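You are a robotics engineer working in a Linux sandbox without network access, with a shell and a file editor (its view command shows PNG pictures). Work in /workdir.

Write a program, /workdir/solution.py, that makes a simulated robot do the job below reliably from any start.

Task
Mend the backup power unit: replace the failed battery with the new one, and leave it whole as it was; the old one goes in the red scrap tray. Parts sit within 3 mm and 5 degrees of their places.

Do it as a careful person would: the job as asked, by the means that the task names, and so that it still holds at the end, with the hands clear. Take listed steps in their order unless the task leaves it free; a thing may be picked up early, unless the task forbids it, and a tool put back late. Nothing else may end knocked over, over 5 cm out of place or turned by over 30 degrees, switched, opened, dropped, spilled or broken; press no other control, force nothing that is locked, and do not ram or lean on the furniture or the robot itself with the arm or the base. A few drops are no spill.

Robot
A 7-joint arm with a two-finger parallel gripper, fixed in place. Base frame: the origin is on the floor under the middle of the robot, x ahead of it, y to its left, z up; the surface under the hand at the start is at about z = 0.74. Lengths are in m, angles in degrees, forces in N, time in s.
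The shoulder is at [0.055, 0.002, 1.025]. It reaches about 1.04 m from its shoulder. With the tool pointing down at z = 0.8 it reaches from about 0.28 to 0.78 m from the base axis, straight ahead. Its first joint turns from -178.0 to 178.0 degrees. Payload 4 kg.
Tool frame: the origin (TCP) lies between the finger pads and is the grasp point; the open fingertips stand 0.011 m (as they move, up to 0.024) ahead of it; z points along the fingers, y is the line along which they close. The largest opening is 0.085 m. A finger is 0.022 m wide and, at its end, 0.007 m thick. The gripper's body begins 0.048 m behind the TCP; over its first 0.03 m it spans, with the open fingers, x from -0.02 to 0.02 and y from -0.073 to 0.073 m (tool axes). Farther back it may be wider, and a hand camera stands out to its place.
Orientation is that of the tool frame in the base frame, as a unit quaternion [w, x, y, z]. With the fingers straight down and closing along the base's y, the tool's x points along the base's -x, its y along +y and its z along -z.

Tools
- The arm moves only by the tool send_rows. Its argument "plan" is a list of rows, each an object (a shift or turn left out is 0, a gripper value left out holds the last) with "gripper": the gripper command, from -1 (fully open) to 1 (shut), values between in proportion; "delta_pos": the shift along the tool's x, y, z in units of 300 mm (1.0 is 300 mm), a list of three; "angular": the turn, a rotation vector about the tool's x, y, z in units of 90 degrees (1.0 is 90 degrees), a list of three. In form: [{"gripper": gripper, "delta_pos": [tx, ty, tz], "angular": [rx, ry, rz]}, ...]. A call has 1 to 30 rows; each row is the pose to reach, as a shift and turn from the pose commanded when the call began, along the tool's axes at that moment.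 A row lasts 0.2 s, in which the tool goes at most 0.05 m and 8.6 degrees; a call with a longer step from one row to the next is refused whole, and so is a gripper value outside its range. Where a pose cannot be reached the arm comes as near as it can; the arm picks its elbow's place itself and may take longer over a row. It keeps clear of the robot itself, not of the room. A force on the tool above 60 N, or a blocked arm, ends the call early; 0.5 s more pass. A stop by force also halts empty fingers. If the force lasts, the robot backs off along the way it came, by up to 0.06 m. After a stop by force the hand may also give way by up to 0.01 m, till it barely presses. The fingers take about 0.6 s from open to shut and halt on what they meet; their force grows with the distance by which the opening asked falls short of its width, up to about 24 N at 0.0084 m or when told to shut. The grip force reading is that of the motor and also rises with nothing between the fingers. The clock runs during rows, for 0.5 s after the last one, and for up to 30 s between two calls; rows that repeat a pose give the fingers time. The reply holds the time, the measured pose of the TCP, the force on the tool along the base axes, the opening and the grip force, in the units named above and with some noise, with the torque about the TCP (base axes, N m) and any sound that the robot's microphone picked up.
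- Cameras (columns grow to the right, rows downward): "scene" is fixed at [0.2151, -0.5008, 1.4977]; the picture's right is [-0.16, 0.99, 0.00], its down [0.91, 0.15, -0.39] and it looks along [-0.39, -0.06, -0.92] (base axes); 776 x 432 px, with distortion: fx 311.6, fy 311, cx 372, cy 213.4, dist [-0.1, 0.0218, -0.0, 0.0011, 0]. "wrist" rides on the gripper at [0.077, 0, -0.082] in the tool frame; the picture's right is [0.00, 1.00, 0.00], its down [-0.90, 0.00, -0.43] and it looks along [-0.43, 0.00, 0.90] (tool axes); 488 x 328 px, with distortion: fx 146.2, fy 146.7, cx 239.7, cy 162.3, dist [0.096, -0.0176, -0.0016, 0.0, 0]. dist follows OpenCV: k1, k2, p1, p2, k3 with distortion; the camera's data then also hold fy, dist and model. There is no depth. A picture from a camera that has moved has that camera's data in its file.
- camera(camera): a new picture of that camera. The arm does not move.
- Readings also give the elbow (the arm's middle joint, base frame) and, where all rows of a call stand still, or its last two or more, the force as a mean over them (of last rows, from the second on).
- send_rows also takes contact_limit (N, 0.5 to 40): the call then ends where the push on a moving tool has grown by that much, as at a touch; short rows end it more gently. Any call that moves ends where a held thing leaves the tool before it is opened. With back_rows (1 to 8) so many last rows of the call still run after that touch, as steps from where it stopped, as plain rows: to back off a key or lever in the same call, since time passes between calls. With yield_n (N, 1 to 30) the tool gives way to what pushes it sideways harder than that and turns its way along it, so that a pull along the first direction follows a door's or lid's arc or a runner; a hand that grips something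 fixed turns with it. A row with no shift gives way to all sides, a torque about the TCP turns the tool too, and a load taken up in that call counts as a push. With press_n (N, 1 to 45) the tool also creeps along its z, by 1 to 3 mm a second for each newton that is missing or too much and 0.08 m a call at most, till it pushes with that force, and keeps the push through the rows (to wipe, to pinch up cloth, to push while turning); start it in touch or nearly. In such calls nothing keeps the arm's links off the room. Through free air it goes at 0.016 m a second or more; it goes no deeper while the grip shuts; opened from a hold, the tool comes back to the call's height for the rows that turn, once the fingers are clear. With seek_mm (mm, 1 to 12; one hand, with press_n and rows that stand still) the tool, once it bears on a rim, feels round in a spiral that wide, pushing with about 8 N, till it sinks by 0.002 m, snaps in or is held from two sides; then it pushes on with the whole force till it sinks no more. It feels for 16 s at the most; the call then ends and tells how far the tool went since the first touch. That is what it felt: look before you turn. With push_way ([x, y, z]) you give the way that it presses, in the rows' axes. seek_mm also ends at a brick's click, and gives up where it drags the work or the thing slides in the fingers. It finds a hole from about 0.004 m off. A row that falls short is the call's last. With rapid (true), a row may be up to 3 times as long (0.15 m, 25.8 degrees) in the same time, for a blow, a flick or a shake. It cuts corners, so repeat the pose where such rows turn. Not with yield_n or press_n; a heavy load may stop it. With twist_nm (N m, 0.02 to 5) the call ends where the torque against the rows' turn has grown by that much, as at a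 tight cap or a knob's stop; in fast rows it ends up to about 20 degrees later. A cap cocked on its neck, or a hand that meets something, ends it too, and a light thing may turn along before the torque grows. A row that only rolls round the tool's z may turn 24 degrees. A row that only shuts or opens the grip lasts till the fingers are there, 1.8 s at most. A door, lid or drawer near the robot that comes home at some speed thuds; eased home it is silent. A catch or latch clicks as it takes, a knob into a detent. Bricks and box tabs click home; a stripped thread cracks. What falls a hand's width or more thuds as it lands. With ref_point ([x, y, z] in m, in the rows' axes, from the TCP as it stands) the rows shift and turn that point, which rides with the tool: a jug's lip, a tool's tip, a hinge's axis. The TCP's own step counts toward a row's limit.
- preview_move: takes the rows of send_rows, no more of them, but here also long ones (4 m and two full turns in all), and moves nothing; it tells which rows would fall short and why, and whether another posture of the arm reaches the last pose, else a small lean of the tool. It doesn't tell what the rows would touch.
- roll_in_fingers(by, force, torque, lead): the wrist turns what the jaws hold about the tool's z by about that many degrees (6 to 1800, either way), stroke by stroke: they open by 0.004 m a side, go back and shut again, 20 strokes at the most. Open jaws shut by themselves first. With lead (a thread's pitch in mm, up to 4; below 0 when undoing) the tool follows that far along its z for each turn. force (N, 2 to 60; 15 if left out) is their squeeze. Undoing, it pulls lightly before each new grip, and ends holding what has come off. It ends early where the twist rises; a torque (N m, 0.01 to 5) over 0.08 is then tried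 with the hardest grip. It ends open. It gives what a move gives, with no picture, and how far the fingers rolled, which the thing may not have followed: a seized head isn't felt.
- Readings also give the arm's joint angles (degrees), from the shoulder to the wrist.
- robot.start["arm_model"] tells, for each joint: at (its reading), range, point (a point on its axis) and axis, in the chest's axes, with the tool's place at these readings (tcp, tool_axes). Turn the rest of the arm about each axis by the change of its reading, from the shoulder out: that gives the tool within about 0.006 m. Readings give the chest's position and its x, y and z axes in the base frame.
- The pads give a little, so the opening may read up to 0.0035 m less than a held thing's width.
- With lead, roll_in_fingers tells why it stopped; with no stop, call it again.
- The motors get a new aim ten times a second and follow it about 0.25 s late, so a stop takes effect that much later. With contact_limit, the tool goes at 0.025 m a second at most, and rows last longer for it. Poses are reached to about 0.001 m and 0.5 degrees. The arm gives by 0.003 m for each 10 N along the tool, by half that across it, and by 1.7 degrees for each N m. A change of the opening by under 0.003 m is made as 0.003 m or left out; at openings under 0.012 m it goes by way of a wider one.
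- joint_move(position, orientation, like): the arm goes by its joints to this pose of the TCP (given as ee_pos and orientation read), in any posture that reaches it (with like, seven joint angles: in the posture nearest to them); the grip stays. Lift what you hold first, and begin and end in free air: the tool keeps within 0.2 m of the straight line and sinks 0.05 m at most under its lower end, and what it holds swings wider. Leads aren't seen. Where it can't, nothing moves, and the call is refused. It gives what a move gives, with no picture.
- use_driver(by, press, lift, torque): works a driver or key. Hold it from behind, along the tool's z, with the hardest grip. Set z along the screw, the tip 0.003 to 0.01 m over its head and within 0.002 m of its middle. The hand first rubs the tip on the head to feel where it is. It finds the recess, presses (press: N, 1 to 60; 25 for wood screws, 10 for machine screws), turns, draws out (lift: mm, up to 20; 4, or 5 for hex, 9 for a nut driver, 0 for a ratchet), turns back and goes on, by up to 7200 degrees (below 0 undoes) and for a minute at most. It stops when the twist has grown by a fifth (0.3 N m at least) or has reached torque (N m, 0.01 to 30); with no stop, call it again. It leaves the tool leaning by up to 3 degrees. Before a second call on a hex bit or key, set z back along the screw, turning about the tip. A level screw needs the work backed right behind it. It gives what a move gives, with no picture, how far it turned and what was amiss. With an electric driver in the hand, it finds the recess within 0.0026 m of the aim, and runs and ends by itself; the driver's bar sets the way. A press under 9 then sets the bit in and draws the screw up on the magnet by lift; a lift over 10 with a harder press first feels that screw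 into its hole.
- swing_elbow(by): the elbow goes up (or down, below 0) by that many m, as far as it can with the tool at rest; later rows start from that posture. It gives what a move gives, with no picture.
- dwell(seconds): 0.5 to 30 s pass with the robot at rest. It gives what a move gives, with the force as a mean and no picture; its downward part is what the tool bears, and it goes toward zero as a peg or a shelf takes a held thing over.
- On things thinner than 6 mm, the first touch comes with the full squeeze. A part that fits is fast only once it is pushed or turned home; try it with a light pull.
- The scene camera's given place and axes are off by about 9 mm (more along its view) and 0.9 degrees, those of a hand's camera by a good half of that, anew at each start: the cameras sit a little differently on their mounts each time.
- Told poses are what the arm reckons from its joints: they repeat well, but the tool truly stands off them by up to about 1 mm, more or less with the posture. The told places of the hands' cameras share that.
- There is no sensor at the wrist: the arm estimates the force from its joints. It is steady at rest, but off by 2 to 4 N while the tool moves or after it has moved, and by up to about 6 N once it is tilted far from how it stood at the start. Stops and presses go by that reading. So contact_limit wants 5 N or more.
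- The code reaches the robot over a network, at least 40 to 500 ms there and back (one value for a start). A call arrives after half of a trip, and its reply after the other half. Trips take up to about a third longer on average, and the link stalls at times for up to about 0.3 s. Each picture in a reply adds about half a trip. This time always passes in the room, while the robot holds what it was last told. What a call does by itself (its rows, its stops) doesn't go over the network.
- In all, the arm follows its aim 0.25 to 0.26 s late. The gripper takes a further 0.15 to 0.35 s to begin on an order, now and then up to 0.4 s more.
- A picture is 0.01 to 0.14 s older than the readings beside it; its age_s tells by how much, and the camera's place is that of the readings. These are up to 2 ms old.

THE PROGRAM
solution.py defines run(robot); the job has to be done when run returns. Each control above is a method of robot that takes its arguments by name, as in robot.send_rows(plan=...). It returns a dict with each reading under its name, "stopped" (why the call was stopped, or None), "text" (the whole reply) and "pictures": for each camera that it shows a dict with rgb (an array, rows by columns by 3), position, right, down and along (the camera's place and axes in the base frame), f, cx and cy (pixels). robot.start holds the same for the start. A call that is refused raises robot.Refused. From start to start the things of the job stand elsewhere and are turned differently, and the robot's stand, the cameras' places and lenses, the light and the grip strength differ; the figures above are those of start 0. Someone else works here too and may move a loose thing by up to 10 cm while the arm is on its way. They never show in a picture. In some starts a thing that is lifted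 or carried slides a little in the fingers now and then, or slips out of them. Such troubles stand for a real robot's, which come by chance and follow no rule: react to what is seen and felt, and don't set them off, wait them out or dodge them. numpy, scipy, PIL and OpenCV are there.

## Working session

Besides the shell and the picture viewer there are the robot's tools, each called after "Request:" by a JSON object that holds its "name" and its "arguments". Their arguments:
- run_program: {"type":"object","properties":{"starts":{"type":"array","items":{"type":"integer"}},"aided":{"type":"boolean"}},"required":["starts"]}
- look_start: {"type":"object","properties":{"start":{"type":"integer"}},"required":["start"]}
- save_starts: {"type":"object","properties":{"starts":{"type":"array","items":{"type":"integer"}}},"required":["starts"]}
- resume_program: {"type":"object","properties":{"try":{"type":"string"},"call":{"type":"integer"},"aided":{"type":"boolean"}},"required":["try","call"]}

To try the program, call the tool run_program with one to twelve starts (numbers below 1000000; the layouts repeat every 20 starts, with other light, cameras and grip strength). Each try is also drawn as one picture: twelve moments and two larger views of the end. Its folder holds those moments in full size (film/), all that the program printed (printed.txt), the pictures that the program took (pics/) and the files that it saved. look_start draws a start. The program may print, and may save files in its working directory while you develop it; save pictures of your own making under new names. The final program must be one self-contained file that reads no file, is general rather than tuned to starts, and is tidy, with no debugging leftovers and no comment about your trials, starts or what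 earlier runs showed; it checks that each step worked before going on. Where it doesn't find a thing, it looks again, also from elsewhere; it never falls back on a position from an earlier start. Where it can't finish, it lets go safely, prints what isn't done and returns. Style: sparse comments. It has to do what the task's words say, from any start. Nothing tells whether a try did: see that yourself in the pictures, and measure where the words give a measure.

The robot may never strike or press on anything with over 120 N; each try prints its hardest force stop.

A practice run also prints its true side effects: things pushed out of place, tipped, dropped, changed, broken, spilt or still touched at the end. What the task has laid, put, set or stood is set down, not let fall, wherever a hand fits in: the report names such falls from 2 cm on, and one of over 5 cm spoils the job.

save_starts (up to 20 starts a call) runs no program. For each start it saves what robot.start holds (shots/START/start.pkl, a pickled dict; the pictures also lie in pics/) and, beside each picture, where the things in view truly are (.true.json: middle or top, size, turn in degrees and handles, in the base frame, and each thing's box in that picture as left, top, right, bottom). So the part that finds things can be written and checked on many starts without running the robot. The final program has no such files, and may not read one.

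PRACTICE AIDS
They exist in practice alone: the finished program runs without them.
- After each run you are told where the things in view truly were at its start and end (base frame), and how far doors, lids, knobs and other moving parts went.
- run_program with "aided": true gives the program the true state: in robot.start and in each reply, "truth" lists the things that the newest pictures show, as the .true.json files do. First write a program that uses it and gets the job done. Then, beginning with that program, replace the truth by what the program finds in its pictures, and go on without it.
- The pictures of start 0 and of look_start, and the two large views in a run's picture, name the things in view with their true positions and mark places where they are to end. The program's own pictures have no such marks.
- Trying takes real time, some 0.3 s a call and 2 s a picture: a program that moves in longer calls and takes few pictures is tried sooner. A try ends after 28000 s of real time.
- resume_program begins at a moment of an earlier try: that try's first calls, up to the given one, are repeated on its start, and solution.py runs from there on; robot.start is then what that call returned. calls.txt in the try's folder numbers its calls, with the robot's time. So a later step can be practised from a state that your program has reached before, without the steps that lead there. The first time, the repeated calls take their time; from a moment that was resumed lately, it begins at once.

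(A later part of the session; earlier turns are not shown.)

```bash
cd /workdir/dev; cat p3_arm.py
```

```text
# ---------------------------------------------------------------- the arm

UPPER_ARM, FOREARM, WRIST_BACK, ARM_LENGTH = 0.421, 0.314, 0.31, 0.715
PLAY = freedom((0.0012, 0.0012, 0.0012), (0.8, 0.8, 0.8))


class Arm:
    """Moves the tool, keeping track of its measured pose and its commanded one, and watches over what it holds."""

    def __init__(self, robot):
        self.robot, self.width = robot, None
        start = robot.start
        joints = np.array(start['arm_model']['point']) + start['chest position']
        self.shoulder = np.r_[joints[0, :2], joints[1, 2]]
        self.offset = Shot(start['pictures']['wrist']).tool[:3, 3] - start['ee_pos']
        self.note(start)
        self.aim = self.tool

    def note(self, reply):
        self.reply, self.gap = reply, reply['finger_gap']
        self.tool = pose(reply['ee_pos'] + self.offset)
        self.tool[:3, :3] = Rotation.from_quat(np.roll(reply['orientation'], -1)).as_matrix()

    def heard(self, sound):
        return sound in str(self.reply.get('heard'))

    def send(self, plan, end=None, **options):
        """Run rows that end at a pose; tells whether they ran to their end."""
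        self.note(self.robot.send_rows(plan=plan, **options))
        stopped = self.reply['stopped']
        if end is not None:
            # The joints follow with some play: small misses are averaged, large ones are taken as real.
            miss = np.r_[self.tool[:3, 3] - end[:3, 3], Rotation.from_matrix(self.tool[:3, :3] @ end[:3, :3].T).as_rotvec()]
            miss = np.where(abs(miss) < PLAY, 0.25 * miss, miss)
            self.aim = shifted(end, *miss[:3])
            self.aim[:3, :3] = twist(miss)[:3, :3] @ end[:3, :3]
        if self.width and ('left the tool' in str(stopped) or not self.grips(self.width)):
            self.width = None
            raise Lost('it left the fingers')
        return not stopped

    def grips(self, width):
        return abs(self.gap - width + 0.001) < 0.004 and self.reply['grasp_force'] > 3

    def azimuth(self, T):
        return np.degrees(np.arctan2(T[1, 3] - self.shoulder[1], T[0, 3] - self.shoulder[0]))

    def radius(self, T):
        return np.linalg.norm(T[:2, 3] - self.shoulder[:2])

    def wrist_angles(self, T):
        """Where the last three joints stand with the tool at T and the elbow up."""
        wrist = T @ pose((0, 0, -WRIST_BACK))
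        d = np.clip(np.linalg.norm(wrist[:3, 3] - self.shoulder), 0.15, ARM_LENGTH)
        slope = (np.arctan2(self.radius(wrist), wrist[2, 3] - self.shoulder[2])
                 + np.arccos((FOREARM ** 2 + d ** 2 - UPPER_ARM ** 2) / (2 * FOREARM * d)))
        forearm = pose(yaw=self.azimuth(wrist), pitch=np.degrees(slope))
        return Rotation.from_matrix((inv(forearm) @ T @ pose(yaw=180))[:3, :3]).as_euler('ZYZ', degrees=True)

    def strain(self, T):
        """By how many degrees the wrist's joints leave their easy ranges."""
        return np.maximum(abs(self.wrist_angles(T) - (0, 66, 0)) - (80, 46, 150), 0).sum()

    def overreach(self, T):
        wrist = T @ pose((0, 0, -WRIST_BACK))
        return max(np.linalg.norm(wrist[:3, 3] - self.shoulder) - ARM_LENGTH, 0.26 - self.radius(wrist))

    def within_reach(self, T):
        """T, drawn along its radius to where the arm gets there."""
        for _ in range(40):
            if self.overreach(T) > 0:
                way = (T[:2, 3] - self.shoulder[:2]) / self.radius(T)
                T = shifted(T, *(way * (0.01 if self.radius(T) < 0.35 else -0.01)))
        return T

    def path(self, goal, step):
        """Poses on an arc round the shoulder, turning the way that keeps the last joint in its range."""
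        start = self.aim
        swing = wrap(self.azimuth(goal) - self.azimuth(start))
        turn = wrap(yaw_of(goal) - yaw_of(start))
        roll = self.reply['joint angles'][6] + turn - swing
        if abs(roll) > 175:
            turn -= 360 * np.sign(roll)
        lean = Rotation.from_matrix((inv(start) @ pose(yaw=-turn) @ goal)[:3, :3]).as_rotvec()
        first, last = (np.array([self.azimuth(start) + s, self.radius(T), T[2, 3]]) for s, T in ((0, start), (swing, goal)))
        length = np.linalg.norm((last - first) * (np.radians(max(first[1], last[1])), 1, 1))
        n = int(max(length / step, np.hypot(turn, np.degrees(np.linalg.norm(lean))) / 7.5)) + 1
        for s in np.arange(1, n + 1) / n:
            azimuth, radius, z = first + s * (last - first)
            T = pose(yaw=s * turn) @ start @ twist(np.r_[0, 0, 0, s * lean])
            T[:3, 3] = apply(pose((*self.shoulder[:2], z), azimuth), (radius, 0, 0))
            yield T

    def move(self, goal, step=0.04, gap=None, **options):
        """Go to a pose; tells whether the move ran to its end."""
        poses = list(self.path(goal, step))
        for i in range(0, len(poses), 22):
            plan = []
            for T in poses[i:i + 22]:
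                D = inv(self.aim) @ T
                plan.append({'delta_pos': (D[:3, 3] / 0.3).tolist(),
                             'angular': (Rotation.from_matrix(D[:3, :3]).as_rotvec(degrees=True) / 90).tolist()})
                if gap is not None:
                    plan[-1]['gripper'] = 1 - 2 * gap / MAX_GAP
            if not (self.send(plan + plan[-1:], T, **options) and near(self.aim, T, 0.02, 5)):
                return False
        return True

    def go(self, goal, step=0.04, gap=None):
        """Go to a pose through free air."""
        for _ in range(2):
            self.move(goal, step, gap)
            if near(self.tool, goal, 0.008, 3):
                return
        raise Trouble('the arm did not get to its place')

    def settle(self, goal):
        for _ in range(2):
            if not near(self.aim, goal, 0.0004, 0.3):
                self.move(goal, 0.02)

    def push(self, z):
        """Aim at a height that lies under what the tool bears on, then take the load off; tells if a catch snapped."""
        aim = at_height(self.aim, z)
        done = self.move(aim, 0.003)
        snapped = self.heard('snap')
        if done:
            self.aim = aim
            self.move(at_height(aim, self.tool[2, 3]), 0.005)
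        return snapped

    def feel_in(self, force):
        """Press down and feel round for the seat; tells if a catch snapped."""
        self.send([{}] * 5, press_n=force, seek_mm=4)
        self.aim = self.tool
        return self.heard('snap')

    def open(self, gap):
        self.width = None
        self.send([{'gripper': 1 - 2 * gap / MAX_GAP}])

    def close_on(self, width):
        self.send([{'gripper': 1.0}])
        if not self.grips(width):
            self.send([{'gripper': 1.0}] * 2)
        if self.grips(width):
            self.width = width
        return self.width is not None

    def square_up(self):
        """Bring the arm to its plain posture, elbow up and camera outward, about where it stands."""
        goal = self.within_reach(tool_down(self.tool[:3, 3], self.azimuth(self.tool)))
        if abs(self.reply['joint angles'][2]) > 40:
            try:
                self.note(self.robot.joint_move(position=goal[:3, 3].tolist(),
                                                orientation=np.roll(Rotation.from_matrix(goal[:3, :3]).as_quat(), 1).tolist(),
                                                like=[self.azimuth(goal), 15, 0, 85, 0, 80, 0]))
                self.aim = self.tool
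            except self.robot.Refused:
                pass
```

```bash
cd /workdir/dev; cat p4_job.py
```

```text
# ---------------------------------------------------------------- the job

TOUCH = 12

# A way to take a part: the hand's pose in the part's frame, the width gripped, the opening, and where it goes next.
Grasp = collections.namedtuple('Grasp', 'hand width gap places')


class Job:
    def __init__(self, robot):
        self.robot, self.arm, self.lens = robot, Arm(robot), Lens()
        self.at = {}
        self.seated = set()
        self.held, self.grasp, self.grip = None, None, None
        self.free_mat, self.back = None, None
        self.misses = []

    # ------------------------------------------------------------ looking

    def look(self):
        """A wrist picture; the place of a held part in the fingers is measured in it, and the part masked."""
        shot = Shot(self.robot.camera(camera='wrist')['pictures']['wrist'], self.lens, self.arm.gap)
        self.arm.tool = shot.tool
        if self.held:
            self.measure_grip(self.view(shot, self.held))
            for box in self.held.boxes:
                shot.hide(apply(shot.tool @ self.grip, corners(*box)))
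        return shot

    def measure_grip(self, shot):
        T = shot.tool @ self.grip
        best = Fit([shot], self.held, T, UNMOVED, radii=(3, 2, 1.5), axes=shot.tool)
        slid = max((Fit([shot], self.held, shifted(T, dz=dz), IN_JAWS, axes=shot.tool) for dz in (0, -0.005, -0.01, 0.005)),
                   key=lambda fit: fit.hits)
        if slid.holds(0.6) and slid.good > best.good + 0.1 and not near(slid.pose, T, 0.0012, 1.5):
            best = slid
        if best.holds(0.5):
            self.grip = inv(shot.tool) @ best.pose

    def view(self, shot, model):
        """The shot with the other known things in the way; the unit counts as one with what sits in it."""
        own = {model, self.held, *(self.seated if model is UNIT else ())}
        return shot.among({other: T for other, T in self.at.items() if other not in own})

    def in_unit(self, T):
        x, y, _ = apply(inv(self.at[UNIT]), T[:3, 3])
        return abs(x - 0.0386) < 0.11 and abs(y) < 0.06

    def in_tray(self, T):
        return np.all(abs(apply(inv(self.at[TRAY]), T[:3, 3])) < (0.054, 0.034, 0.04))

    def note(self, model, T):
        """Keep where a thing is; what sits in the unit moves with it."""
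        if model is UNIT:
            for part in self.seated:
                self.at[part] = T @ inv(self.at[UNIT]) @ self.at[part]
        elif model.symmetric and model in self.at and T[:3, 0] @ self.at[model][:3, 0] < 0:
            T = T @ pose(yaw=180)
        self.at[model] = T

    def looks_of(self, model):
        return UNIT_CLOSED if model is UNIT and (COVER in self.seated or UNIT not in self.at) else model

    def track(self, shot, model, share=0.6):
        """Refine a thing's pose, if the shot shows it about where it was."""
        fit = Fit([self.view(shot, model)], self.looks_of(model), self.at[model], FLAT)
        if fit.holds(share):
            self.note(model, fit.pose)
        return fit.holds(share)

    def spot(self, shot, model, place, half):
        """Search a shot for a thing that stands upright on the mat, within a window round a place."""
        view, looks = self.view(shot, model), self.looks_of(model)
        best, found = 1.35, None
        for score, T in search(view, looks, model.resting(place), half):
            fit = Fit([view], looks, T, FLAT)
            if fit.holds(0.5) and score + fit.good > best:
                best, found = score + fit.good, fit.pose
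        if found is not None:
            self.note(model, found)
        return found is not None

    def find(self, shots, part, point, half):
        """Search some shots for a part within a window round a point."""
        fit = Hunt([self.view(shot, part) for shot in shots], part).best(point, half)
        if fit:
            self.note(part, fit.pose)
        return fit is not None

    def sight(self, shot, model):
        return self.track(shot, model) or self.spot(shot, model, self.at[model], (0.14, 0.14))

    def look_over(self, point, height=0.24, turn=0):
        """Look at the mat from above a point, the camera on the far side or turned from there."""
        T = pose((point[0], point[1], MAT_Z + height))
        if self.back is not None:
            T = shifted(T, *self.back[:3, 1] * max(0.04 - apply(inv(self.back), T[:3, 3])[1], 0))
        self.travel(self.arm.within_reach(tool_down(T[:3, 3], self.arm.azimuth(T) + turn)), None if self.held else MAX_GAP)
        return self.look()

    def look_round(self, point):
        """Look at a point from four sides."""
        turns = np.array((135, 55, -55, -135)) * (1 if self.arm.reply['joint angles'][6] > 0 else -1)
        azimuth = self.arm.azimuth(pose(point))
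        return [self.look_over(apply(pose(point, azimuth + turn), (0.04, 0, 0)), 0.17, turn) for turn in turns]

    def locate(self, model):
        """Find a thing, from one viewpoint after another."""
        points = [self.at[model][:3, 3]] * 2 if model in self.at else []
        points += [apply(self.at[UNIT], (x, y, 0)) for y in (0.1, -0.03) for x in (0.03, -0.22, 0.28)]
        for point in points:
            if not isinstance(model, Part):
                if self.spot(self.look_over(point), model, self.at[UNIT], (0.55, 0.35)):
                    return
            elif self.find(self.look_round(point), model, point, 0.25):
                found = self.at[model][:3, 3]
                if np.linalg.norm((found - point)[:2]) < 0.08 or self.find(self.look_round(found), model, found, 0.12):
                    return
        raise GiveUp(f'the {model.name} is nowhere to be seen')

    def mat_middle(self, shots):
        """The middle of the largest green area within reach, or None."""
        frame, green = pose((*self.arm.shoulder[:2], MAT_Z)), False
        for shot in shots:
            rgb, valid, points = shot.from_above(frame, (1.0, 1.0), 0.01)
            green = green | (valid & (colour_map(rgb, 'green') > 0.5))
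        green &= abs(np.linalg.norm(points - frame[:3, 3], axis=-1) - 0.6) < 0.35
        count, labels, stats, _ = cv2.connectedComponentsWithStats(cv2.dilate(green.astype(np.uint8), np.ones((5, 5))))
        if count > 1 and stats[1:, 4].max() > 100:
            return points[labels == 1 + np.argmax(stats[1:, 4])].mean(0)

    def find_unit(self):
        pictures = self.robot.start['pictures']
        shots = [Shot(pictures['scene']), Shot(pictures['wrist'], self.lens)]
        self.arm.square_up()
        here = self.arm.azimuth(self.arm.tool)
        sweep = [apply(pose(self.arm.shoulder, here + turn), (0.5, 0, 0)) for turn in (0, -45, -90, 45, 90)]
        for place in [None, None] + [p for spot in sweep for p in (spot, None)]:
            height = 0.24 if place is None else 0.33
            place = self.mat_middle(shots) if place is None else place
            if place is not None:
                shots.append(self.look_over(place, height))
                if self.spot(shots[-1], UNIT, pose(place), (0.45, 0.45)):
                    return
        raise GiveUp('the power unit is nowhere to be seen')

    def calibrate(self):
        """Look at the unit from three sides and fit it together with the camera's mount; gives the widest view."""
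        for _ in range(4):
            middle = apply(self.at[UNIT], (0.035, 0, 0))
            shots = [self.look_over(middle, 0.17, -100), self.look_over(apply(self.at[UNIT], (0.02, 0.04, 0))),
                     self.look_over(middle, 0.15, 100)]
            start = self.at[UNIT]
            fit = Fit(shots, UNIT_CLOSED, start, FLAT, radii=(14, 10, 6, 4, 2.5, 1.5), calibrate=True)
            if fit.holds(0.75):
                self.note(UNIT, fit.pose)
                return shots[1]
            self.lens.error = np.zeros(6)
            if not self.spot(shots[-1], UNIT, start, (0.14, 0.14)):
                self.locate(UNIT)
        raise GiveUp('the pictures of the power unit do not agree')

    def map_mat(self, shot):
        """Note how far each point of the mat is from anything that is not bare mat, and where its far edge lies."""
        frame, half, step = self.at[UNIT], np.array((0.45, 0.25)), 0.005
        if apply(inv(frame), self.arm.shoulder)[1] < 0:
            frame = frame @ pose(yaw=180)
        rgb, valid, _ = shot.from_above(frame, half, step)
        green = valid & (colour_map(rgb, 'green') > 0.3)
        behind = valid & ~self.view(shot, None).from_above(frame, half, step)[1]
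        room = cv2.distanceTransform(np.pad(green | behind, 1).astype(np.uint8), cv2.DIST_L2, 3)[1:-1, 1:-1] * step
        self.free_mat = lambda points: map_coordinates(room, ((apply(inv(frame), points)[:, :2] + half) / step).T[::-1], order=1).min()
        self.back = frame @ pose((0, np.argmax(green.mean(1) > 0.25) * step - half[1], 0))

    def survey(self):
        self.find_unit()
        self.at.update({part: self.at[UNIT] @ part.home for part in (COVER, PLUG, OLD)})
        self.seated = {COVER, PLUG, OLD}
        shot = self.calibrate()
        self.map_mat(shot)
        for model in (TRAY, NEW):
            if not self.spot(shot, model, self.at[UNIT], (0.45, 0.25)):
                self.locate(model)

    # ------------------------------------------------------------ planning

    def clearance(self, points, but):
        """How far some points keep from the things, the mat, and whatever leans back behind the mat."""
        return min([model.distance(T, points) for model, T in self.at.items() if model is not but]
                   + [points[:, 2].min() - MAT_Z, (apply(inv(self.back), points) @ (0, 1, 0.3)).min()])

    def upright_grasps(self, part, places):
        """Grasps from the part's top, with their costs."""
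        leans, shifts, raises = (((0, 6, -6), (0, 0.012, -0.012), (0,)) if part.catch else
                                 ((0, 7, -7, 14, -14, 20, -20), (0, 0.01, -0.01, 0.02, -0.02), (0, 0.003, 0.007)))
        width = 2 * part.handle[1, 1]
        for flip, lean, dx, dz, slack in itertools.product((0, 180), leans, shifts, raises, (part.slack, 0.006)):
            tip = (dx, 0, part.tip_z + dz + 0.011 * np.sin(np.radians(abs(lean))))
            hand = tool_down(tip, flip, lean) @ pose((0, 0, -tip_ahead(width)))
            yield (flip / 360 + 0.06 * abs(lean) + 80 * abs(dx) + 200 * dz + (slack < part.slack),
                   Grasp(hand, width, width + slack, places))

    def other_grasps(self, part):
        """Grasps across any two steep faces of the handle, with their costs, to lay the part down in a better way."""
        T, (middle, half) = self.at[part], part.handle
        for k in np.flatnonzero((2 * half < MAX_GAP - 0.008) & (abs(T[2, :3]) < 0.6)):
            width, longest = 2 * half[k], np.argmax(half * (np.arange(3) != k))
            slope, across = np.degrees([np.arcsin(T[2, k]), np.arctan2(T[1, k], T[0, k])])
            for flip, lean, shift, depth, slack in itertools.product(
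                    (0, 180), (0, *range(-65, 70, 10)), (0, 0.4, -0.4), (0.012, 0.005, 0.002, -0.002), (0.014, 0.005)):
                point = apply(T, middle + shift * half * np.eye(3)[longest])
                hand = (inv(T) @ pose(point, across - 90, roll=slope) @ tool_down((0, 0, 0), flip, lean)
                        @ pose((0, 0, depth - tip_ahead(width))))
                gap = min(width + slack, MAX_GAP)
                if part.distance(inv(hand), hand_points(round(gap, 3))) > 0.0015:
                    yield (7 + 4 * abs(shift) - 150 * depth + 1.5 * (slack < 0.01),
                           Grasp(hand, width, gap, self.turning_places))

    def plan_grasp(self, part, places):
        """The grasp that best suits both the pick and the place that follows."""
        grasps = [*self.upright_grasps(part, places), *(() if part in self.seated else self.other_grasps(part))]
        goals, least, best = {}, np.inf, None
        for cost, grasp in sorted(grasps, key=lambda option: option[0]):
            if cost < least:
                cost += self.awkward(part, self.at[part], grasp.hand, grasp.gap)
                cost += 3 * sum(near(self.at[part] @ grasp.hand, miss, 0.012, 12) for miss in self.misses)
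            if cost < least:
                if grasp.places not in goals:
                    goals[grasp.places] = grasp.places(part)
                more, goal = self.best_goal(part, goals[grasp.places], grasp.hand, grasp.gap, least - cost)
                if goal is not None:
                    least, best = cost + more, grasp
        if best is None:
            raise Trouble(f'there is no way to take the {part.name} and put it down')
        return best

    def awkward(self, part, T, hand, gap):
        """How awkward it is to have a part in hand at T: leaning, out of reach, near a joint's limit, or cramped."""
        tool = T @ hand
        lean = 180 - tilt_of(tool)
        if lean > 68:
            return np.inf
        room = self.clearance(apply(tool, hand_points(round(gap, 3))), part)
        return (1000 * max(self.arm.overreach(tool), self.arm.overreach(self.above(tool, part, inv(hand))), 0)
                + (max(lean - 25, 0) / 25) ** 2 + 0.3 * self.arm.strain(tool)
                + 2000 * max(0.003 - room, 0) + 30 * max(0.012 - room, 0))

    def best_goal(self, part, goals, hand, gap, least=np.inf):
        """The cheapest of some places, which come cheapest first, if it costs under `least` more than the first."""
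        best = None
        for cost, T in goals:
            if cost - goals[0][0] >= least:
                break
            cost += self.awkward(part, T, hand, gap) - goals[0][0]
            if cost < least:
                least, best = cost, T
        return least, best

    def parking(self, part, attitude=np.eye(4), step=0.01, space=0.03):
        """Free places on the mat near the unit with their costs, cheapest first; the attitude counts from the home."""
        T = part.resting(self.at[UNIT] @ part.home @ attitude)
        frame, places = apply(T, part.frame), []
        for xy in itertools.product(np.arange(-0.3, 0.36, step + 0.01), np.arange(-0.155, 0.17, step)):
            shift = self.at[UNIT][:3, :2] @ xy
            edge_room = self.free_mat(frame + shift)
            if edge_room > 0.004:
                room = min(model.distance(U, frame + shift) - (0.025 if isinstance(model, Part) else 0)
                           for model, U in self.at.items() if model is not part and model not in self.seated)
                if room > 0.005:
                    places.append((5 * np.hypot(*xy) + 2 * max(1 - room / space, 0) + 40 * max(0.02 - edge_room, 0), *shift))
        return [(cost, shifted(T, *shift)) for cost, *shift in sorted(places)[:30]]

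    def turning_places(self, part):
        """Roomy places in all of the part's rests; dearer by the turns that would be left, and by how hard the next is."""
        places = []
        for (pitch, roll, turns, axis), yaw in itertools.product(part.rests, range(0, 360, 90)):
            for cost, T in self.parking(part, pose(yaw=yaw, pitch=pitch, roll=roll), 0.04, 0.12)[:16]:
                for lean in (45, -45) if turns else ():
                    across, point = np.degrees(np.arctan2(T[1, axis], T[0, axis])), T[:3, 3] + (0, 0, 0.02)
                    cost += min(self.awkward(part, T, inv(T) @ tool_down(point, across + s * 90, s * lean), MAX_GAP)
                                for s in (1, -1))
                places.append((cost + 8 * turns, T))
        return sorted(places, key=lambda place: place[0])

    def tray_places(self, part):
        tray = self.at[TRAY]
        flip = 180 * (tray[:3, 0] @ self.at[part][:3, 0] < 0)
        return sorted(((70 * np.hypot(x, y), part.resting(tray @ pose((x, y, 0), flip), MAT_Z + 0.004))
                       for x in (0, -0.01, 0.01) for y in (0, -0.016, 0.016)), key=lambda place: place[0])

    def home_place(self, part):
        return [(0, self.at[UNIT] @ part.home)]

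    # ------------------------------------------------------------ moving

    def above(self, tool, part=None, grip=None):
        """The tool's pose, raised until the fingers and a part in them pass over all things."""
        top = max([apply(T, model.points)[:, 2].max() for model, T in self.at.items() if model is not part] + [MAT_Z + RIM])
        low = min(apply(tool, hand_points(MAX_GAP))[:, 2].min(), part.lowest(tool @ grip) if part else tool[2, 3] - 0.025)
        return shifted(tool, dz=max(top + 0.022 - low, 0))

    def rise(self):
        goal = self.above(self.arm.aim, self.held, self.grip)
        if goal[2, 3] > self.arm.aim[2, 3] + 0.006:
            self.arm.go(goal, 0.02 if self.held else 0.04)

    def travel(self, tool, gap=None):
        """Go over all things to the place above a pose; a tool that leans far is upright on the way."""
        self.rise()
        start, goal = self.arm.aim, self.above(tool, self.held, self.grip)
        leans = min(tilt_of(start), tilt_of(goal)) < 158 and not near(start, goal, 0.05, 15)
        upright = [self.above(tool_down(T[:3, 3], yaw_of(T)), self.held, self.grip) for T in (start, goal) if leans]
        for T in [*map(self.arm.within_reach, upright), goal]:
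            self.arm.go(T, 0.03 if self.held else 0.045, gap)

    def lower(self, tool, limit=TOUCH):
        """Line up over a pose and go down to it; tells whether nothing was met on the way."""
        self.arm.settle(at_height(tool, self.arm.aim[2, 3]))
        return self.arm.move(tool, 0.005, contact_limit=limit)

    def release(self):
        part, self.held = self.held, None
        self.at[part] = self.arm.tool @ self.grip
        self.arm.open(self.grasp.gap)
        self.rise()

    def stays(self, part, landmark, share, distance, angle):
        """Whether a part is still about where it was; one that lies awry can't be told from a single side."""
        planned = self.at[part]
        return tilt_of(planned) > 25 or self.track(self.look(), landmark, share) and near(planned, self.at[part], distance, angle)

    def pick(self, part, places):
        grasp, seated = self.plan_grasp(part, places), part in self.seated
        self.travel(self.at[part] @ grasp.hand, grasp.gap)
        if not self.stays(part, UNIT if seated else part, 0.6, 0.008, 6):
            raise Trouble(f'the {part.name} is not where it was')
        tool = self.at[part] @ grasp.hand
        self.misses.append(tool)
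        if not (self.lower(tool) and self.stays(part, UNIT if seated and part.catch else part, 0.5, 0.004, 6)):
            raise Trouble(f'the {part.name} is not where the hand came down')
        self.arm.settle(self.at[part] @ grasp.hand)
        if not self.arm.close_on(grasp.width):
            self.arm.open(grasp.gap)
            raise Trouble(f'the fingers missed the {part.name}')
        self.misses.pop()
        self.held, self.grasp, self.grip = part, grasp, inv(self.arm.tool) @ self.at[part]
        self.seated.discard(part)
        self.arm.go(shifted(self.arm.aim, dz=part.entry + 0.012), 0.006)

    def choose(self, places):
        """The best of some places for the held part."""
        goal = self.best_goal(self.held, places(self.held), inv(self.grip), self.grasp.gap)[1]
        if goal is None:
            raise Trouble(f'there is no place for the {self.held.name}')
        return goal

    def lay(self, part, places):
        """Set the held part down on the mat or in the tray."""
        to_tray = places == self.tray_places
        planned = goal = self.choose(places)
        self.travel(planned @ inv(self.grip))
        shot = self.look()
        if to_tray:
            if not self.sight(shot, TRAY):
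                self.locate(TRAY)
            goal = self.choose(places)
            if not near(planned, goal, 0.025, 15):
                raise Trouble('the scrap tray is not where it was')
            self.travel(goal @ inv(self.grip))
        if not self.lower(shifted(goal @ inv(self.grip), dz=-0.003), 9):
            self.look()
        if part.lowest(self.arm.tool @ self.grip) > part.lowest(goal) + 0.008:
            if not to_tray:
                self.map_mat(self.look_over(self.at[UNIT][:3, 3]))
            raise Trouble(f'something is in the way of the {part.name}')
        self.release()
        self.at[part] = part.resting(squared(self.at[part]), part.lowest(goal))

    def put(self, part, places):
        """Lay the held part down for good, and see that it lies there."""
        self.lay(part, places)
        shot = self.look()
        to_tray = places == self.tray_places
        for model in (TRAY, part) if to_tray else (part,):
            if not self.track(shot, model):
                self.locate(model)
        if self.in_unit(self.at[part]) or to_tray and not self.in_tray(self.at[part]):
            raise Trouble(f'the {part.name} is not where it was set down')

    def seat(self, part):
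        """The tool's pose with the held part at home."""
        return self.at[UNIT] @ part.home @ inv(self.grip)

    def line_up(self, part):
        """Bring the held part just over its seat."""
        for _ in range(4):
            planned = self.seat(part)
            self.travel(planned)
            if not self.sight(self.look(), UNIT):
                self.locate(UNIT)
            elif near(at_height(planned, 0), at_height(self.seat(part), 0), 0.01, 5):
                break
        else:
            raise Trouble('the power unit does not stay in sight')
        for _ in range(3):
            planned = shifted(self.seat(part), dz=part.entry + 0.004)
            self.lower(planned)
            if not self.track(self.look(), UNIT, 0.45):
                raise Trouble('the power unit has moved')
            goal = shifted(self.seat(part), dz=part.entry + 0.004)
            if near(planned, goal, 0.002, 1.5) and near(self.arm.tool, goal, 0.003, 2):
                self.arm.settle(goal)
                return
        raise Trouble(f'the {part.name} does not get to its seat')

    def press_home(self, part, feel):
        snapped = False
        if feel:
            snapped = self.arm.feel_in(24 if part.catch else 10)
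        elif part.catch:
            snapped = self.arm.push(self.seat(part)[2, 3] - 0.013)
        else:
            self.arm.move(at_height(self.arm.aim, self.seat(part)[2, 3] - 0.004), 0.004, contact_limit=TOUCH)
        if not snapped:
            self.look()
        standing = self.arm.tool[2, 3] - self.seat(part)[2, 3]
        if part.catch and not snapped and standing < part.entry / 2:
            snapped = self.arm.push(self.seat(part)[2, 3] - 0.02)
        return snapped if part.catch else standing < 0.004

    def insert(self, part):
        for attempt in range(4):
            self.line_up(part)
            if self.press_home(part, feel=attempt % 2 == 1):
                break
            self.arm.go(shifted(self.arm.aim, dz=part.entry + 0.01), 0.006)
        else:
            self.grasp = self.grasp._replace(places=self.turning_places)
            raise Trouble(f'the {part.name} does not go in')
        self.release()
        self.seated.add(part)
        shot = self.look()
        self.sight(shot, UNIT)
        self.at[part] = home = self.at[UNIT] @ part.home
        if not self.track(shot, part):
            self.locate(part)
        if not near(self.at[part], home, 0.005, 10):
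            self.seated.discard(part)
            raise Trouble(f'the {part.name} is not at home')

    def transfer(self, part, places):
        """Pick a part and put it in one of the places, starting over where a step fails."""
        for attempt in range(16):
            try:
                if not self.held:
                    if attempt:
                        self.locate(UNIT if part in self.seated else part)
                    self.pick(part, places)
                if self.grasp.places == places:
                    return self.insert(part) if places == self.home_place else self.put(part, places)
                print(f'The {part.name} is laid down to be taken anew.')
                self.lay(part, self.grasp.places)
            except Lost:
                print(f'The {part.name} left the fingers.')
                self.held, self.at[part] = None, self.arm.tool @ self.grip
            except Trouble as trouble:
                print(f'Trying again: {trouble}.')
        raise GiveUp(f'the {part.name} could not be put in its place')

    def let_go(self):
        """Set down what is held, and lift the hand clear."""
        try:
            if self.held:
                self.lay(self.held, self.turning_places)
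        except (Trouble, GiveUp):
            if self.held and self.arm.width:
                self.arm.move(shifted(self.arm.tool, dz=-0.25), 0.005, contact_limit=9)
                self.release()
        self.held = None
        self.arm.move(self.arm.within_reach(at_height(self.arm.tool, max(self.arm.tool[2, 3], MAT_Z + 0.22))))


def run(robot):
    job = Job(robot)
    steps = [('find the unit, the tray and the new battery', job.survey),
             ('take the cover off', lambda: job.transfer(COVER, job.parking)),
             ('pull the link plug', lambda: job.transfer(PLUG, job.parking)),
             ('put the failed battery in the tray', lambda: job.transfer(OLD, job.tray_places)),
             ('put the new battery in', lambda: job.transfer(NEW, job.home_place)),
             ('put the link plug back', lambda: job.transfer(PLUG, job.home_place)),
             ('put the cover back', lambda: job.transfer(COVER, job.home_place))]
    for i, (_, step) in enumerate(steps):
        try:
            step()
        except (Trouble, GiveUp, robot.Refused) as reason:
            print(f'Stopped: {reason}. Not done: ' + '; '.join(name for name, _ in steps[i:]) + '.')
            break
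    else:
        print('The battery is replaced and the unit is whole again.')
    job.let_go()
```

```bash
cd /workdir/dev; cat dv.py cases.py t23.py t28.py harness.py scenB.py scenC.py dig.sh; ls ../runs | tail -30
```

```text
from vis import *
import pickle,time,json,glob
np.set_printoptions(precision=2,suppress=True,linewidth=200)
def load(f): return pickle.load(open(f'/workdir/runs/{f}.pkl','rb'))
NAMES={'battery cover':COVER,'battery link plug':PLUG,'failed battery':OLD,'new battery':NEW,'backup power unit':UNIT,'red scrap tray':TRAY}
def true_poses(truth):
    out={}
    for t in truth:
        if t['name'] in NAMES and 'centre' in t:
            m=NAMES[t['name']]; c=np.array(t['centre']); y=t['yaw']
            if m is UNIT: out['unit']=at_height(pose(c,y+180)@pose((-0.0386,0,0)),MAT_Z)
            elif m is TRAY: out['tray']=at_height(pose(c,y+180),MAT_Z)
            else: out[m.name]=pose(c,y+(180 if m in (OLD,NEW) else 0))
    return out
def err(T,G,sym=False):
    dy=wrap(yaw_of(T)-yaw_of(G))
    if sym: dy=(dy+90)%180-90
    return np.r_[(T[:3,3]-G[:3,3])*1000,dy,tilt_of(T)]
def draw(s,edges,T,sc=2,radius=1.5):
    im=cv2.resize(np.clip(s.rgb*1.15,0,255).astype(np.uint8),None,fx=sc,fy=sc,interpolation=cv2.INTER_CUBIC)
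    m=cv2.resize(s.free,None,fx=sc,fy=sc,interpolation=0); cs,_=cv2.findContours(m,cv2.RETR_LIST,cv2.CHAIN_APPROX_NONE); cv2.drawContours(im,cs,-1,(255,0,255),1)
    for ed,T in zip(edges,T):
        e=Edges(s,ed,T,radius); r=e.misses(T)
        for p,q,k in zip(e.pixels,s.project(apply(T,e.points)),r):
            cv2.circle(im,tuple(np.round((q+.5)*sc-.5).astype(int)),1,(0,255,0) if abs(k)<0.9 else (255,0,0),-1)
    return im
def sheet(ims,cols,f='/tmp/a.png'):
    ims=list(ims)
    while len(ims)%cols: ims.append(ims[0]*0)
    cv2.imwrite(f,np.vstack([np.hstack(ims[i:i+cols]) for i in range(0,len(ims),cols)])[...,::-1])
def shot_of(d):
    L=Lens(); L.error,L.spread=d['lens']
    return Shot(d['pictures']['wrist'],L,d['gap'])
def crop(d,name,w=50,h=50,sc=4,raw=False):
    s=shot_of(d); t=[t for t in d['truth'] if name in t['name'] and 'centre' in t]
    if not t: return None
    c=s.project(np.array(t[0]['centre'])).astype(int)
    im=d['pictures']['wrist']['rgb'] if raw else np.clip(s.rgb,0,255).astype(np.uint8)
    c=np.clip(c,0,(487,327))
    im=np.pad(im,((h,h),(w,w),(0,0)))[c[1]:c[1]+2*h,c[0]:c[0]+2*w]
    return cv2.resize(im,None,fx=sc,fy=sc,interpolation=cv2.INTER_CUBIC)
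def zoom(s,m,T,w=50,h=60,sc=5,radius=1.5):
    im=cv2.resize(np.clip(s.rgb*1.15,0,255).astype(np.uint8),None,fx=sc,fy=sc,interpolation=cv2.INTER_CUBIC)
    k=cv2.resize(s.free,None,fx=sc,fy=sc,interpolation=0); cs,_=cv2.findContours(k,cv2.RETR_LIST,cv2.CHAIN_APPROX_NONE); cv2.drawContours(im,cs,-1,(255,0,255),1)
    e=Edges(s,m,T,radius); r=e.misses(T)
    for p,q,k in zip(e.pixels,s.project(apply(T,e.points)),r):
        cv2.circle(im,tuple(np.round((q+.5)*sc-.5).astype(int)),2,(0,255,0) if abs(k)<0.9 else (255,0,0),-1)
    c=(np.clip(s.project(T[:3,3]),0,(487,327))*sc).astype(int)
    return np.pad(im,((h*sc,h*sc),(w*sc,w*sc),(0,0)))[c[1]:c[1]+2*h*sc,c[0]:c[0]+2*w*sc]
import glob,re,pickle
from dv import *
def cases():
    out=[]
    for r in sorted(glob.glob('/workdir/runs/020_start*')+glob.glob('/workdir/runs/022_start*')):
        for l in open(r+'/log.txt'):
            m=re.match(r'CASE (.*) (\d+) \(',l)
            if m: out.append((r.split('/')[-1],m[1],int(m[2])))
    return out
FULL={'cover':'battery cover','link plug':'battery link plug','new battery':'new battery','failed battery':'failed battery'}
from cases import *
import sys
def case(run,name,n,views):
    part=NAMES[FULL[name]]; ds=[load(f'{run}/s{n+k:03d}') for k in views]
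    at={m:ds[0]['at'][m.name] for m in (UNIT,TRAY,COVER,PLUG,OLD,NEW) if m.name in ds[0]['at']}
    t=[t for d in ds for t in d['truth'] if t['name']==FULL[name] and 'centre' in t][0]
    return part,[shot_of(d).among({m:T for m,T in at.items() if m is not part}) for d in ds],at,t
if __name__=='__main__':
  for c in sorted(cases(),key=lambda c:c[1]):
    part,shots,at,t=case(*c,eval(sys.argv[1])); t1=time.time()
    h=Hunt(shots,part); f=h.best(at[part][:3,3],0.25)
    print(c[0][9:].ljust(2),c[1][:5],'T%3d'%t['tilt'],f and 'g%.2f d%4.1f t%3.0f'%(f.good,np.linalg.norm(f.pose[:3,3]-t['centre'])*1000,tilt_of(f.pose)),end=' | ')
from cases import *
ims=[]
for run,n,name in [('023_start8',27,'failed battery'),('023_start9',39,'failed battery'),('023_start10',21,'new battery'),('023_start10',46,'new battery'),('023_start5',28,'new battery')]:
    for k in range(4):
        d=load(f'{run}/s{n+k:03d}'); im=crop(d,name,w=75,h=50,sc=2)
        ims.append(im if im is not None else np.zeros((200,300,3),np.uint8))
sheet(ims,4)


# ======== development harness ========
import pickle, time, traceback
np.set_printoptions(precision=2, suppress=True, linewidth=220)
_run = run
_S = {'n': 0, 'truth': {}, 'job': None}
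_NAMES = {'battery cover': COVER, 'battery link plug': PLUG, 'failed battery': OLD, 'new battery': NEW, 'backup power unit': UNIT, 'red scrap tray': TRAY}


def _truth(reply):
    for t in reply.get('truth') or []:
        if t['name'] in _NAMES and 'centre' in t:
            m = _NAMES[t['name']]; c = np.array(t['centre']); y = t['yaw']
            if m is UNIT: T = at_height(pose(c, y + 180) @ pose((-0.0386, 0, 0)), MAT_Z)
            elif m is TRAY: T = at_height(pose(c, y + 180), MAT_Z)
            else: T = pose(c, y + (180 if m in (OLD, NEW) else 90 if m is PLUG else 0))
            _S['truth'][m] = (T, t['tilt'], _S['n'])


def _rel(T):
    job = _S['job']
    if UNIT not in job.at: return '%s y%.0f' % (np.round(T[:3, 3] * 1000), yaw_of(T))
    D = inv(job.at[UNIT]) @ T
    return '(%.1f %.1f %.1f y%.1f t%.1f)' % (*(D[:3, 3] * 1000), yaw_of(D), tilt_of(D) if tilt_of(D) < 100 else tilt_of(D) - 180)


def _err(m, T):
    if m not in _S['truth'] or _S['truth'][m][2] != _S['n']: return ''
    G, tilt, _ = _S['truth'][m]
    dy = wrap(yaw_of(T) - yaw_of(G))
    if m.symmetric: dy = (dy + 90) % 180 - 90
    d = (T[:3, 3] - G[:3, 3]) * 1000
    return 'err(%.1f %.1f %.1f y%.1f T%d)%s' % (*d, dy, tilt, ' !!!' if max(abs(d)) > 2.5 or abs(dy) > 2 else '')


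class _Robot:
    def __init__(s, r): s.r = r; s.start = r.start; s.Refused = r.Refused; s.calls = 0
    def __getattr__(s, name):
        def call(**k):
            reply = getattr(s.r, name)(**k); s.calls += 1
            job = _S['job']
            if name == 'camera':
                _S['n'] += 1; _truth(reply)
                pickle.dump(dict(pictures=reply['pictures'], truth=reply.get('truth'), gap=job.arm.gap, lens=(job.lens.error, job.lens.spread),
                                 at={m.name: T for m, T in job.at.items()}, seated=[m.name for m in job.seated],
                                 held=job.held and job.held.name, grip=job.grip), open('s%03d.pkl' % _S['n'], 'wb'))
                D = Shot(reply['pictures']['wrist']).tool
                print('  #%d shot %d' % (s.calls, _S['n']), (D[:3, 3] - job.arm.tool[:3, 3]) * 1000, Rotation.from_matrix(D[:3, :3] @ job.arm.tool[:3, :3].T).as_rotvec(degrees=True))
            else:
                T = pose(reply['ee_pos'] + job.arm.offset); T[:3, :3] = Rotation.from_quat(np.roll(reply['orientation'], -1)).as_matrix()
                print('  #%d t%.0f n%d' % (s.calls, reply['clock'], len(k.get('plan', []))), ' '.join('%s=%s' % (a[:4], b) for a, b in k.items() if a not in ('plan', 'position', 'orientation', 'like')), _rel(T),
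                      'F', reply['contact_force'], 'gap', reply['finger_gap'], reply['grasp_force'], 'j3 %.0f j7 %.0f' % (reply['joint angles'][2], reply['joint angles'][6]) if T[2, 2] < -0.95 else np.round(reply['joint angles']).astype(int), reply.get('heard') or '', (reply['stopped'] or '')[:70])
            return reply
        return call


def _wrap(cls, name, show):
    f = getattr(cls, name)
    def g(self, *a, **k):
        t = time.process_time(); r = f(self, *a, **k); show(self, a, r, time.process_time() - t); return r
    setattr(cls, name, g)


def _before(cls, name):
    f = getattr(cls, name)
    def g(self, *a, **k):
        print('==', name, getattr(a[0], 'name', '') if a else ''); return f(self, *a, **k)
    setattr(cls, name, g)


_fit = Fit.__init__
def _fit2(self, *a, **k):
    _fit(self, *a, **k); _S['fit'] = self
Fit.__init__ = _fit2
_wrap(Hunt, 'best', lambda j, a, r, t: _S.update(fit=r or _S['fit']))
def _ferr(m, T):
    if m not in _S['truth'] or _S['truth'][m][2] < _S['n'] - 3: return 'no truth'
    G, tilt, _ = _S['truth'][m]; d = np.linalg.norm(T[:3, 3] - G[:3, 3]) * 1000
    return 'true %s T%d d%.1f%s' % (_rel(G), tilt, d, ' !!!' if d > 4 or abs(tilt - tilt_of(T)) > 12 else '')
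_wrap(Job, 'find', lambda j, a, r, t: print('     find', a[1].name, r, '%.1fs' % t, _fs() if r else '', '%s t%.0f' % (_rel(j.at[a[1]]), tilt_of(j.at[a[1]])) if a[1] in j.at else '', _ferr(a[1], j.at.get(a[1], np.eye(4)))))
_fs = lambda: 'good %.2f/%d dev %.2f' % (_S['fit'].good, _S['fit'].hits, max(_S['fit'].deviation[:2]) * 1000)
_wrap(Job, 'track', lambda j, a, r, t: print('     track', a[1].name, r, _fs(), _rel(j.at[a[1]]) if a[1] is not UNIT else '[%.1f %.1f y%.2f]' % (*(j.at[UNIT][:2, 3] * 1000), yaw_of(j.at[UNIT])), _err(a[1], j.at[a[1]])))
_wrap(Job, 'spot', lambda j, a, r, t: print('     spot', a[1].name, r, '%.1fs' % t, (_rel(j.at[a[1]]), _err(a[1], j.at[a[1]])) if r else ''))
_wrap(Job, 'measure_grip', lambda j, a, r, t: print('     grip', _fs(), j.grip[:3, 3] * 1000, Rotation.from_matrix(j.grip[:3, :3]).as_euler('ZYX', degrees=True), _rel(a[0].tool @ j.grip), _err(j.held, a[0].tool @ j.grip)))
_wrap(Job, 'calibrate', lambda j, a, r, t: print('     calib', _fs(), j.lens.error * 1000, '%.2f' % j.lens.spread, _S['fit'].deviation[6:] * 1000, _err(UNIT, j.at[UNIT])))
_wrap(Job, 'choose', lambda j, a, r, t: print('     place', _rel(r), 't%.0f' % tilt_of(r), 'c%.1f' % j.awkward(j.held, r, inv(j.grip), j.grasp.gap), '%.1fs' % t))
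_wrap(Job, 'plan_grasp', lambda j, a, r, t: print('     grasp', r.hand[:3, 3] * 1000, _rel(j.at[a[0]] @ r.hand), 'w%.0f/%.0f c%.1f' % (r.width * 1000, r.gap * 1000, j.awkward(a[0], j.at[a[0]], r.hand, r.gap)), r.places.__name__, '%.1fs' % t))
for _n in ('survey', 'pick', 'lay', 'insert', 'locate', 'press_home', 'let_go'): _before(Job, _n)
_init = Job.__init__
def _init2(self, robot):
    _S['job'] = self; _init(self, robot)
Job.__init__ = _init2


def run(robot):
    import builtins, io
    out = open('log.txt', 'w')
    def log(*a, **k):
        builtins.print(*a, file=out); out.flush()
        if a and isinstance(a[0], str) and a[0].startswith(('Stop', 'The battery is', 'Traceback', 'BACK')): builtins.print(str(a[0])[:70] if a[0].startswith('Stop') else a[0])
    globals()['print'] = log
    try:
        _run(_Robot(robot))
    except Exception:
        print('Traceback ' + '|'.join(l.strip() for l in traceback.format_exc().split('\n')[-7:] if '^' not in l and '~' not in l))


# ======== scenario: open the fingers in mid-carry, to exercise the recovery ========
_rng = np.random.default_rng()
_P = {'cover': P_COVER, 'link plug': P_PLUG, 'failed battery': P_OLD, 'new battery': P_NEW}
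_send = Arm.send
def _send2(self, plan, end=None, **options):
    job = _S['job']
    if self.width and job.held and end is not None and not options and np.linalg.norm(end[:2, 3] - self.aim[:2, 3]) > 0.06 and _rng.random() < _P[job.held.name]:
        _P[job.held.name] *= 0.6
        over = [i for i, row in enumerate(plan) if UNIT.distance(job.at[UNIT], at_height(self.aim @ pose(np.array(row['delta_pos']) * 0.3), MAT_Z + 0.07)[None, :3, 3]) < 0.05]
        if over:
            k = max(int(_rng.choice(over)) - 1, 0)
            rows = [dict(r) for r in plan[:k + 3]]
            for r in rows[k:]: r['gripper'] = 1 - 2 * min(self.width + 0.02, MAX_GAP) / MAX_GAP
            self.width = None
            _send(self, rows); self.aim = self.tool
            reply = job.robot.camera(camera='wrist')
            if _S['truth'][job.held][2] == _S['n']: print('DROP', job.held.name, _rel(_S['truth'][job.held][0]), 'tilt', _S['truth'][job.held][1], 'shot', _S['n'])
            else: print('DROP', job.held.name, 'unseen', 'shot', _S['n'])
            raise Lost('dropped')
    return _send(self, plan, end, **options)
Arm.send = _send2


# ======== scenario: open the fingers at any moment of a carry, to exercise the recovery ========
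_rng = np.random.default_rng()
_P = {'cover': P_COVER, 'link plug': P_PLUG, 'failed battery': P_OLD, 'new battery': P_NEW}
_send = Arm.send
def _send2(self, plan, end=None, **options):
    job = _S['job']
    if self.width and job.held and end is not None and len(plan) > 2 and 'press_n' not in options and _rng.random() < _P[job.held.name] * len(plan) / 45:
        k = int(_rng.integers(len(plan) - 1))
        T = self.aim @ pose(np.array(plan[k]['delta_pos']) * 0.3) @ job.grip
        floor = (job.at[UNIT] @ job.held.home)[2, 3] + 0.008 if job.in_unit(T) else MAT_Z - job.held.bottom + 0.015
        if T[2, 3] > floor and (job.in_unit(T) or _rng.random() < 0.4):
            _P[job.held.name] *= 0.75
            rows = [dict(r) for r in plan[:k + 2]]
            for r in rows[k:]: r['gripper'] = 1 - 2 * min(self.width + 0.008, MAX_GAP) / MAX_GAP
            self.width = None
            _send(self, rows, **options); self.aim = self.tool
            reply = job.robot.camera(camera='wrist')
            if _S['truth'][job.held][2] == _S['n']: print('DROP', job.held.name, 'from', np.round(apply(inv(job.at[UNIT]), T[:3, 3]) * 1000), 'to', _rel(_S['truth'][job.held][0]), 'tilt', _S['truth'][job.held][1], 'shot', _S['n'])
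            else: print('DROP', job.held.name, 'unseen', 'shot', _S['n'])
            raise Lost('dropped')
    return _send(self, plan, end, **options)
Arm.send = _send2
_print = print
#!/bin/bash
for d in "$@"; do echo "--- $(basename $d) $(grep -o ' t[0-9]* n' $d/log.txt | tail -1)"; grep -E '^[A-Z]|^     (find|place)|turning_places|left the tool' $d/log.txt | grep -v 'left the fingers\|laid down' | grep -v 'place.* t0 c0' | sed 's/^ *//; s/\.[0-9]\([ )]\)/\1/g; s/ dev [0-9.]*//; s/link plug/plug/; s/ battery//; s/Trying again/TA/' | cut -c1-150; done
020_start11
020_start12
020_start13
020_start15
020_start2
020_start3
020_start5
020_start6
020_start7
020_start9
021_start33
021_start34
021_start35
021_start36
021_start37
021_start38
021_start39
021_start40
021_start41
021_start42
022_start1
022_start2
022_start3
022_start4
023_start10
023_start5
023_start6
023_start7
023_start8
023_start9
```

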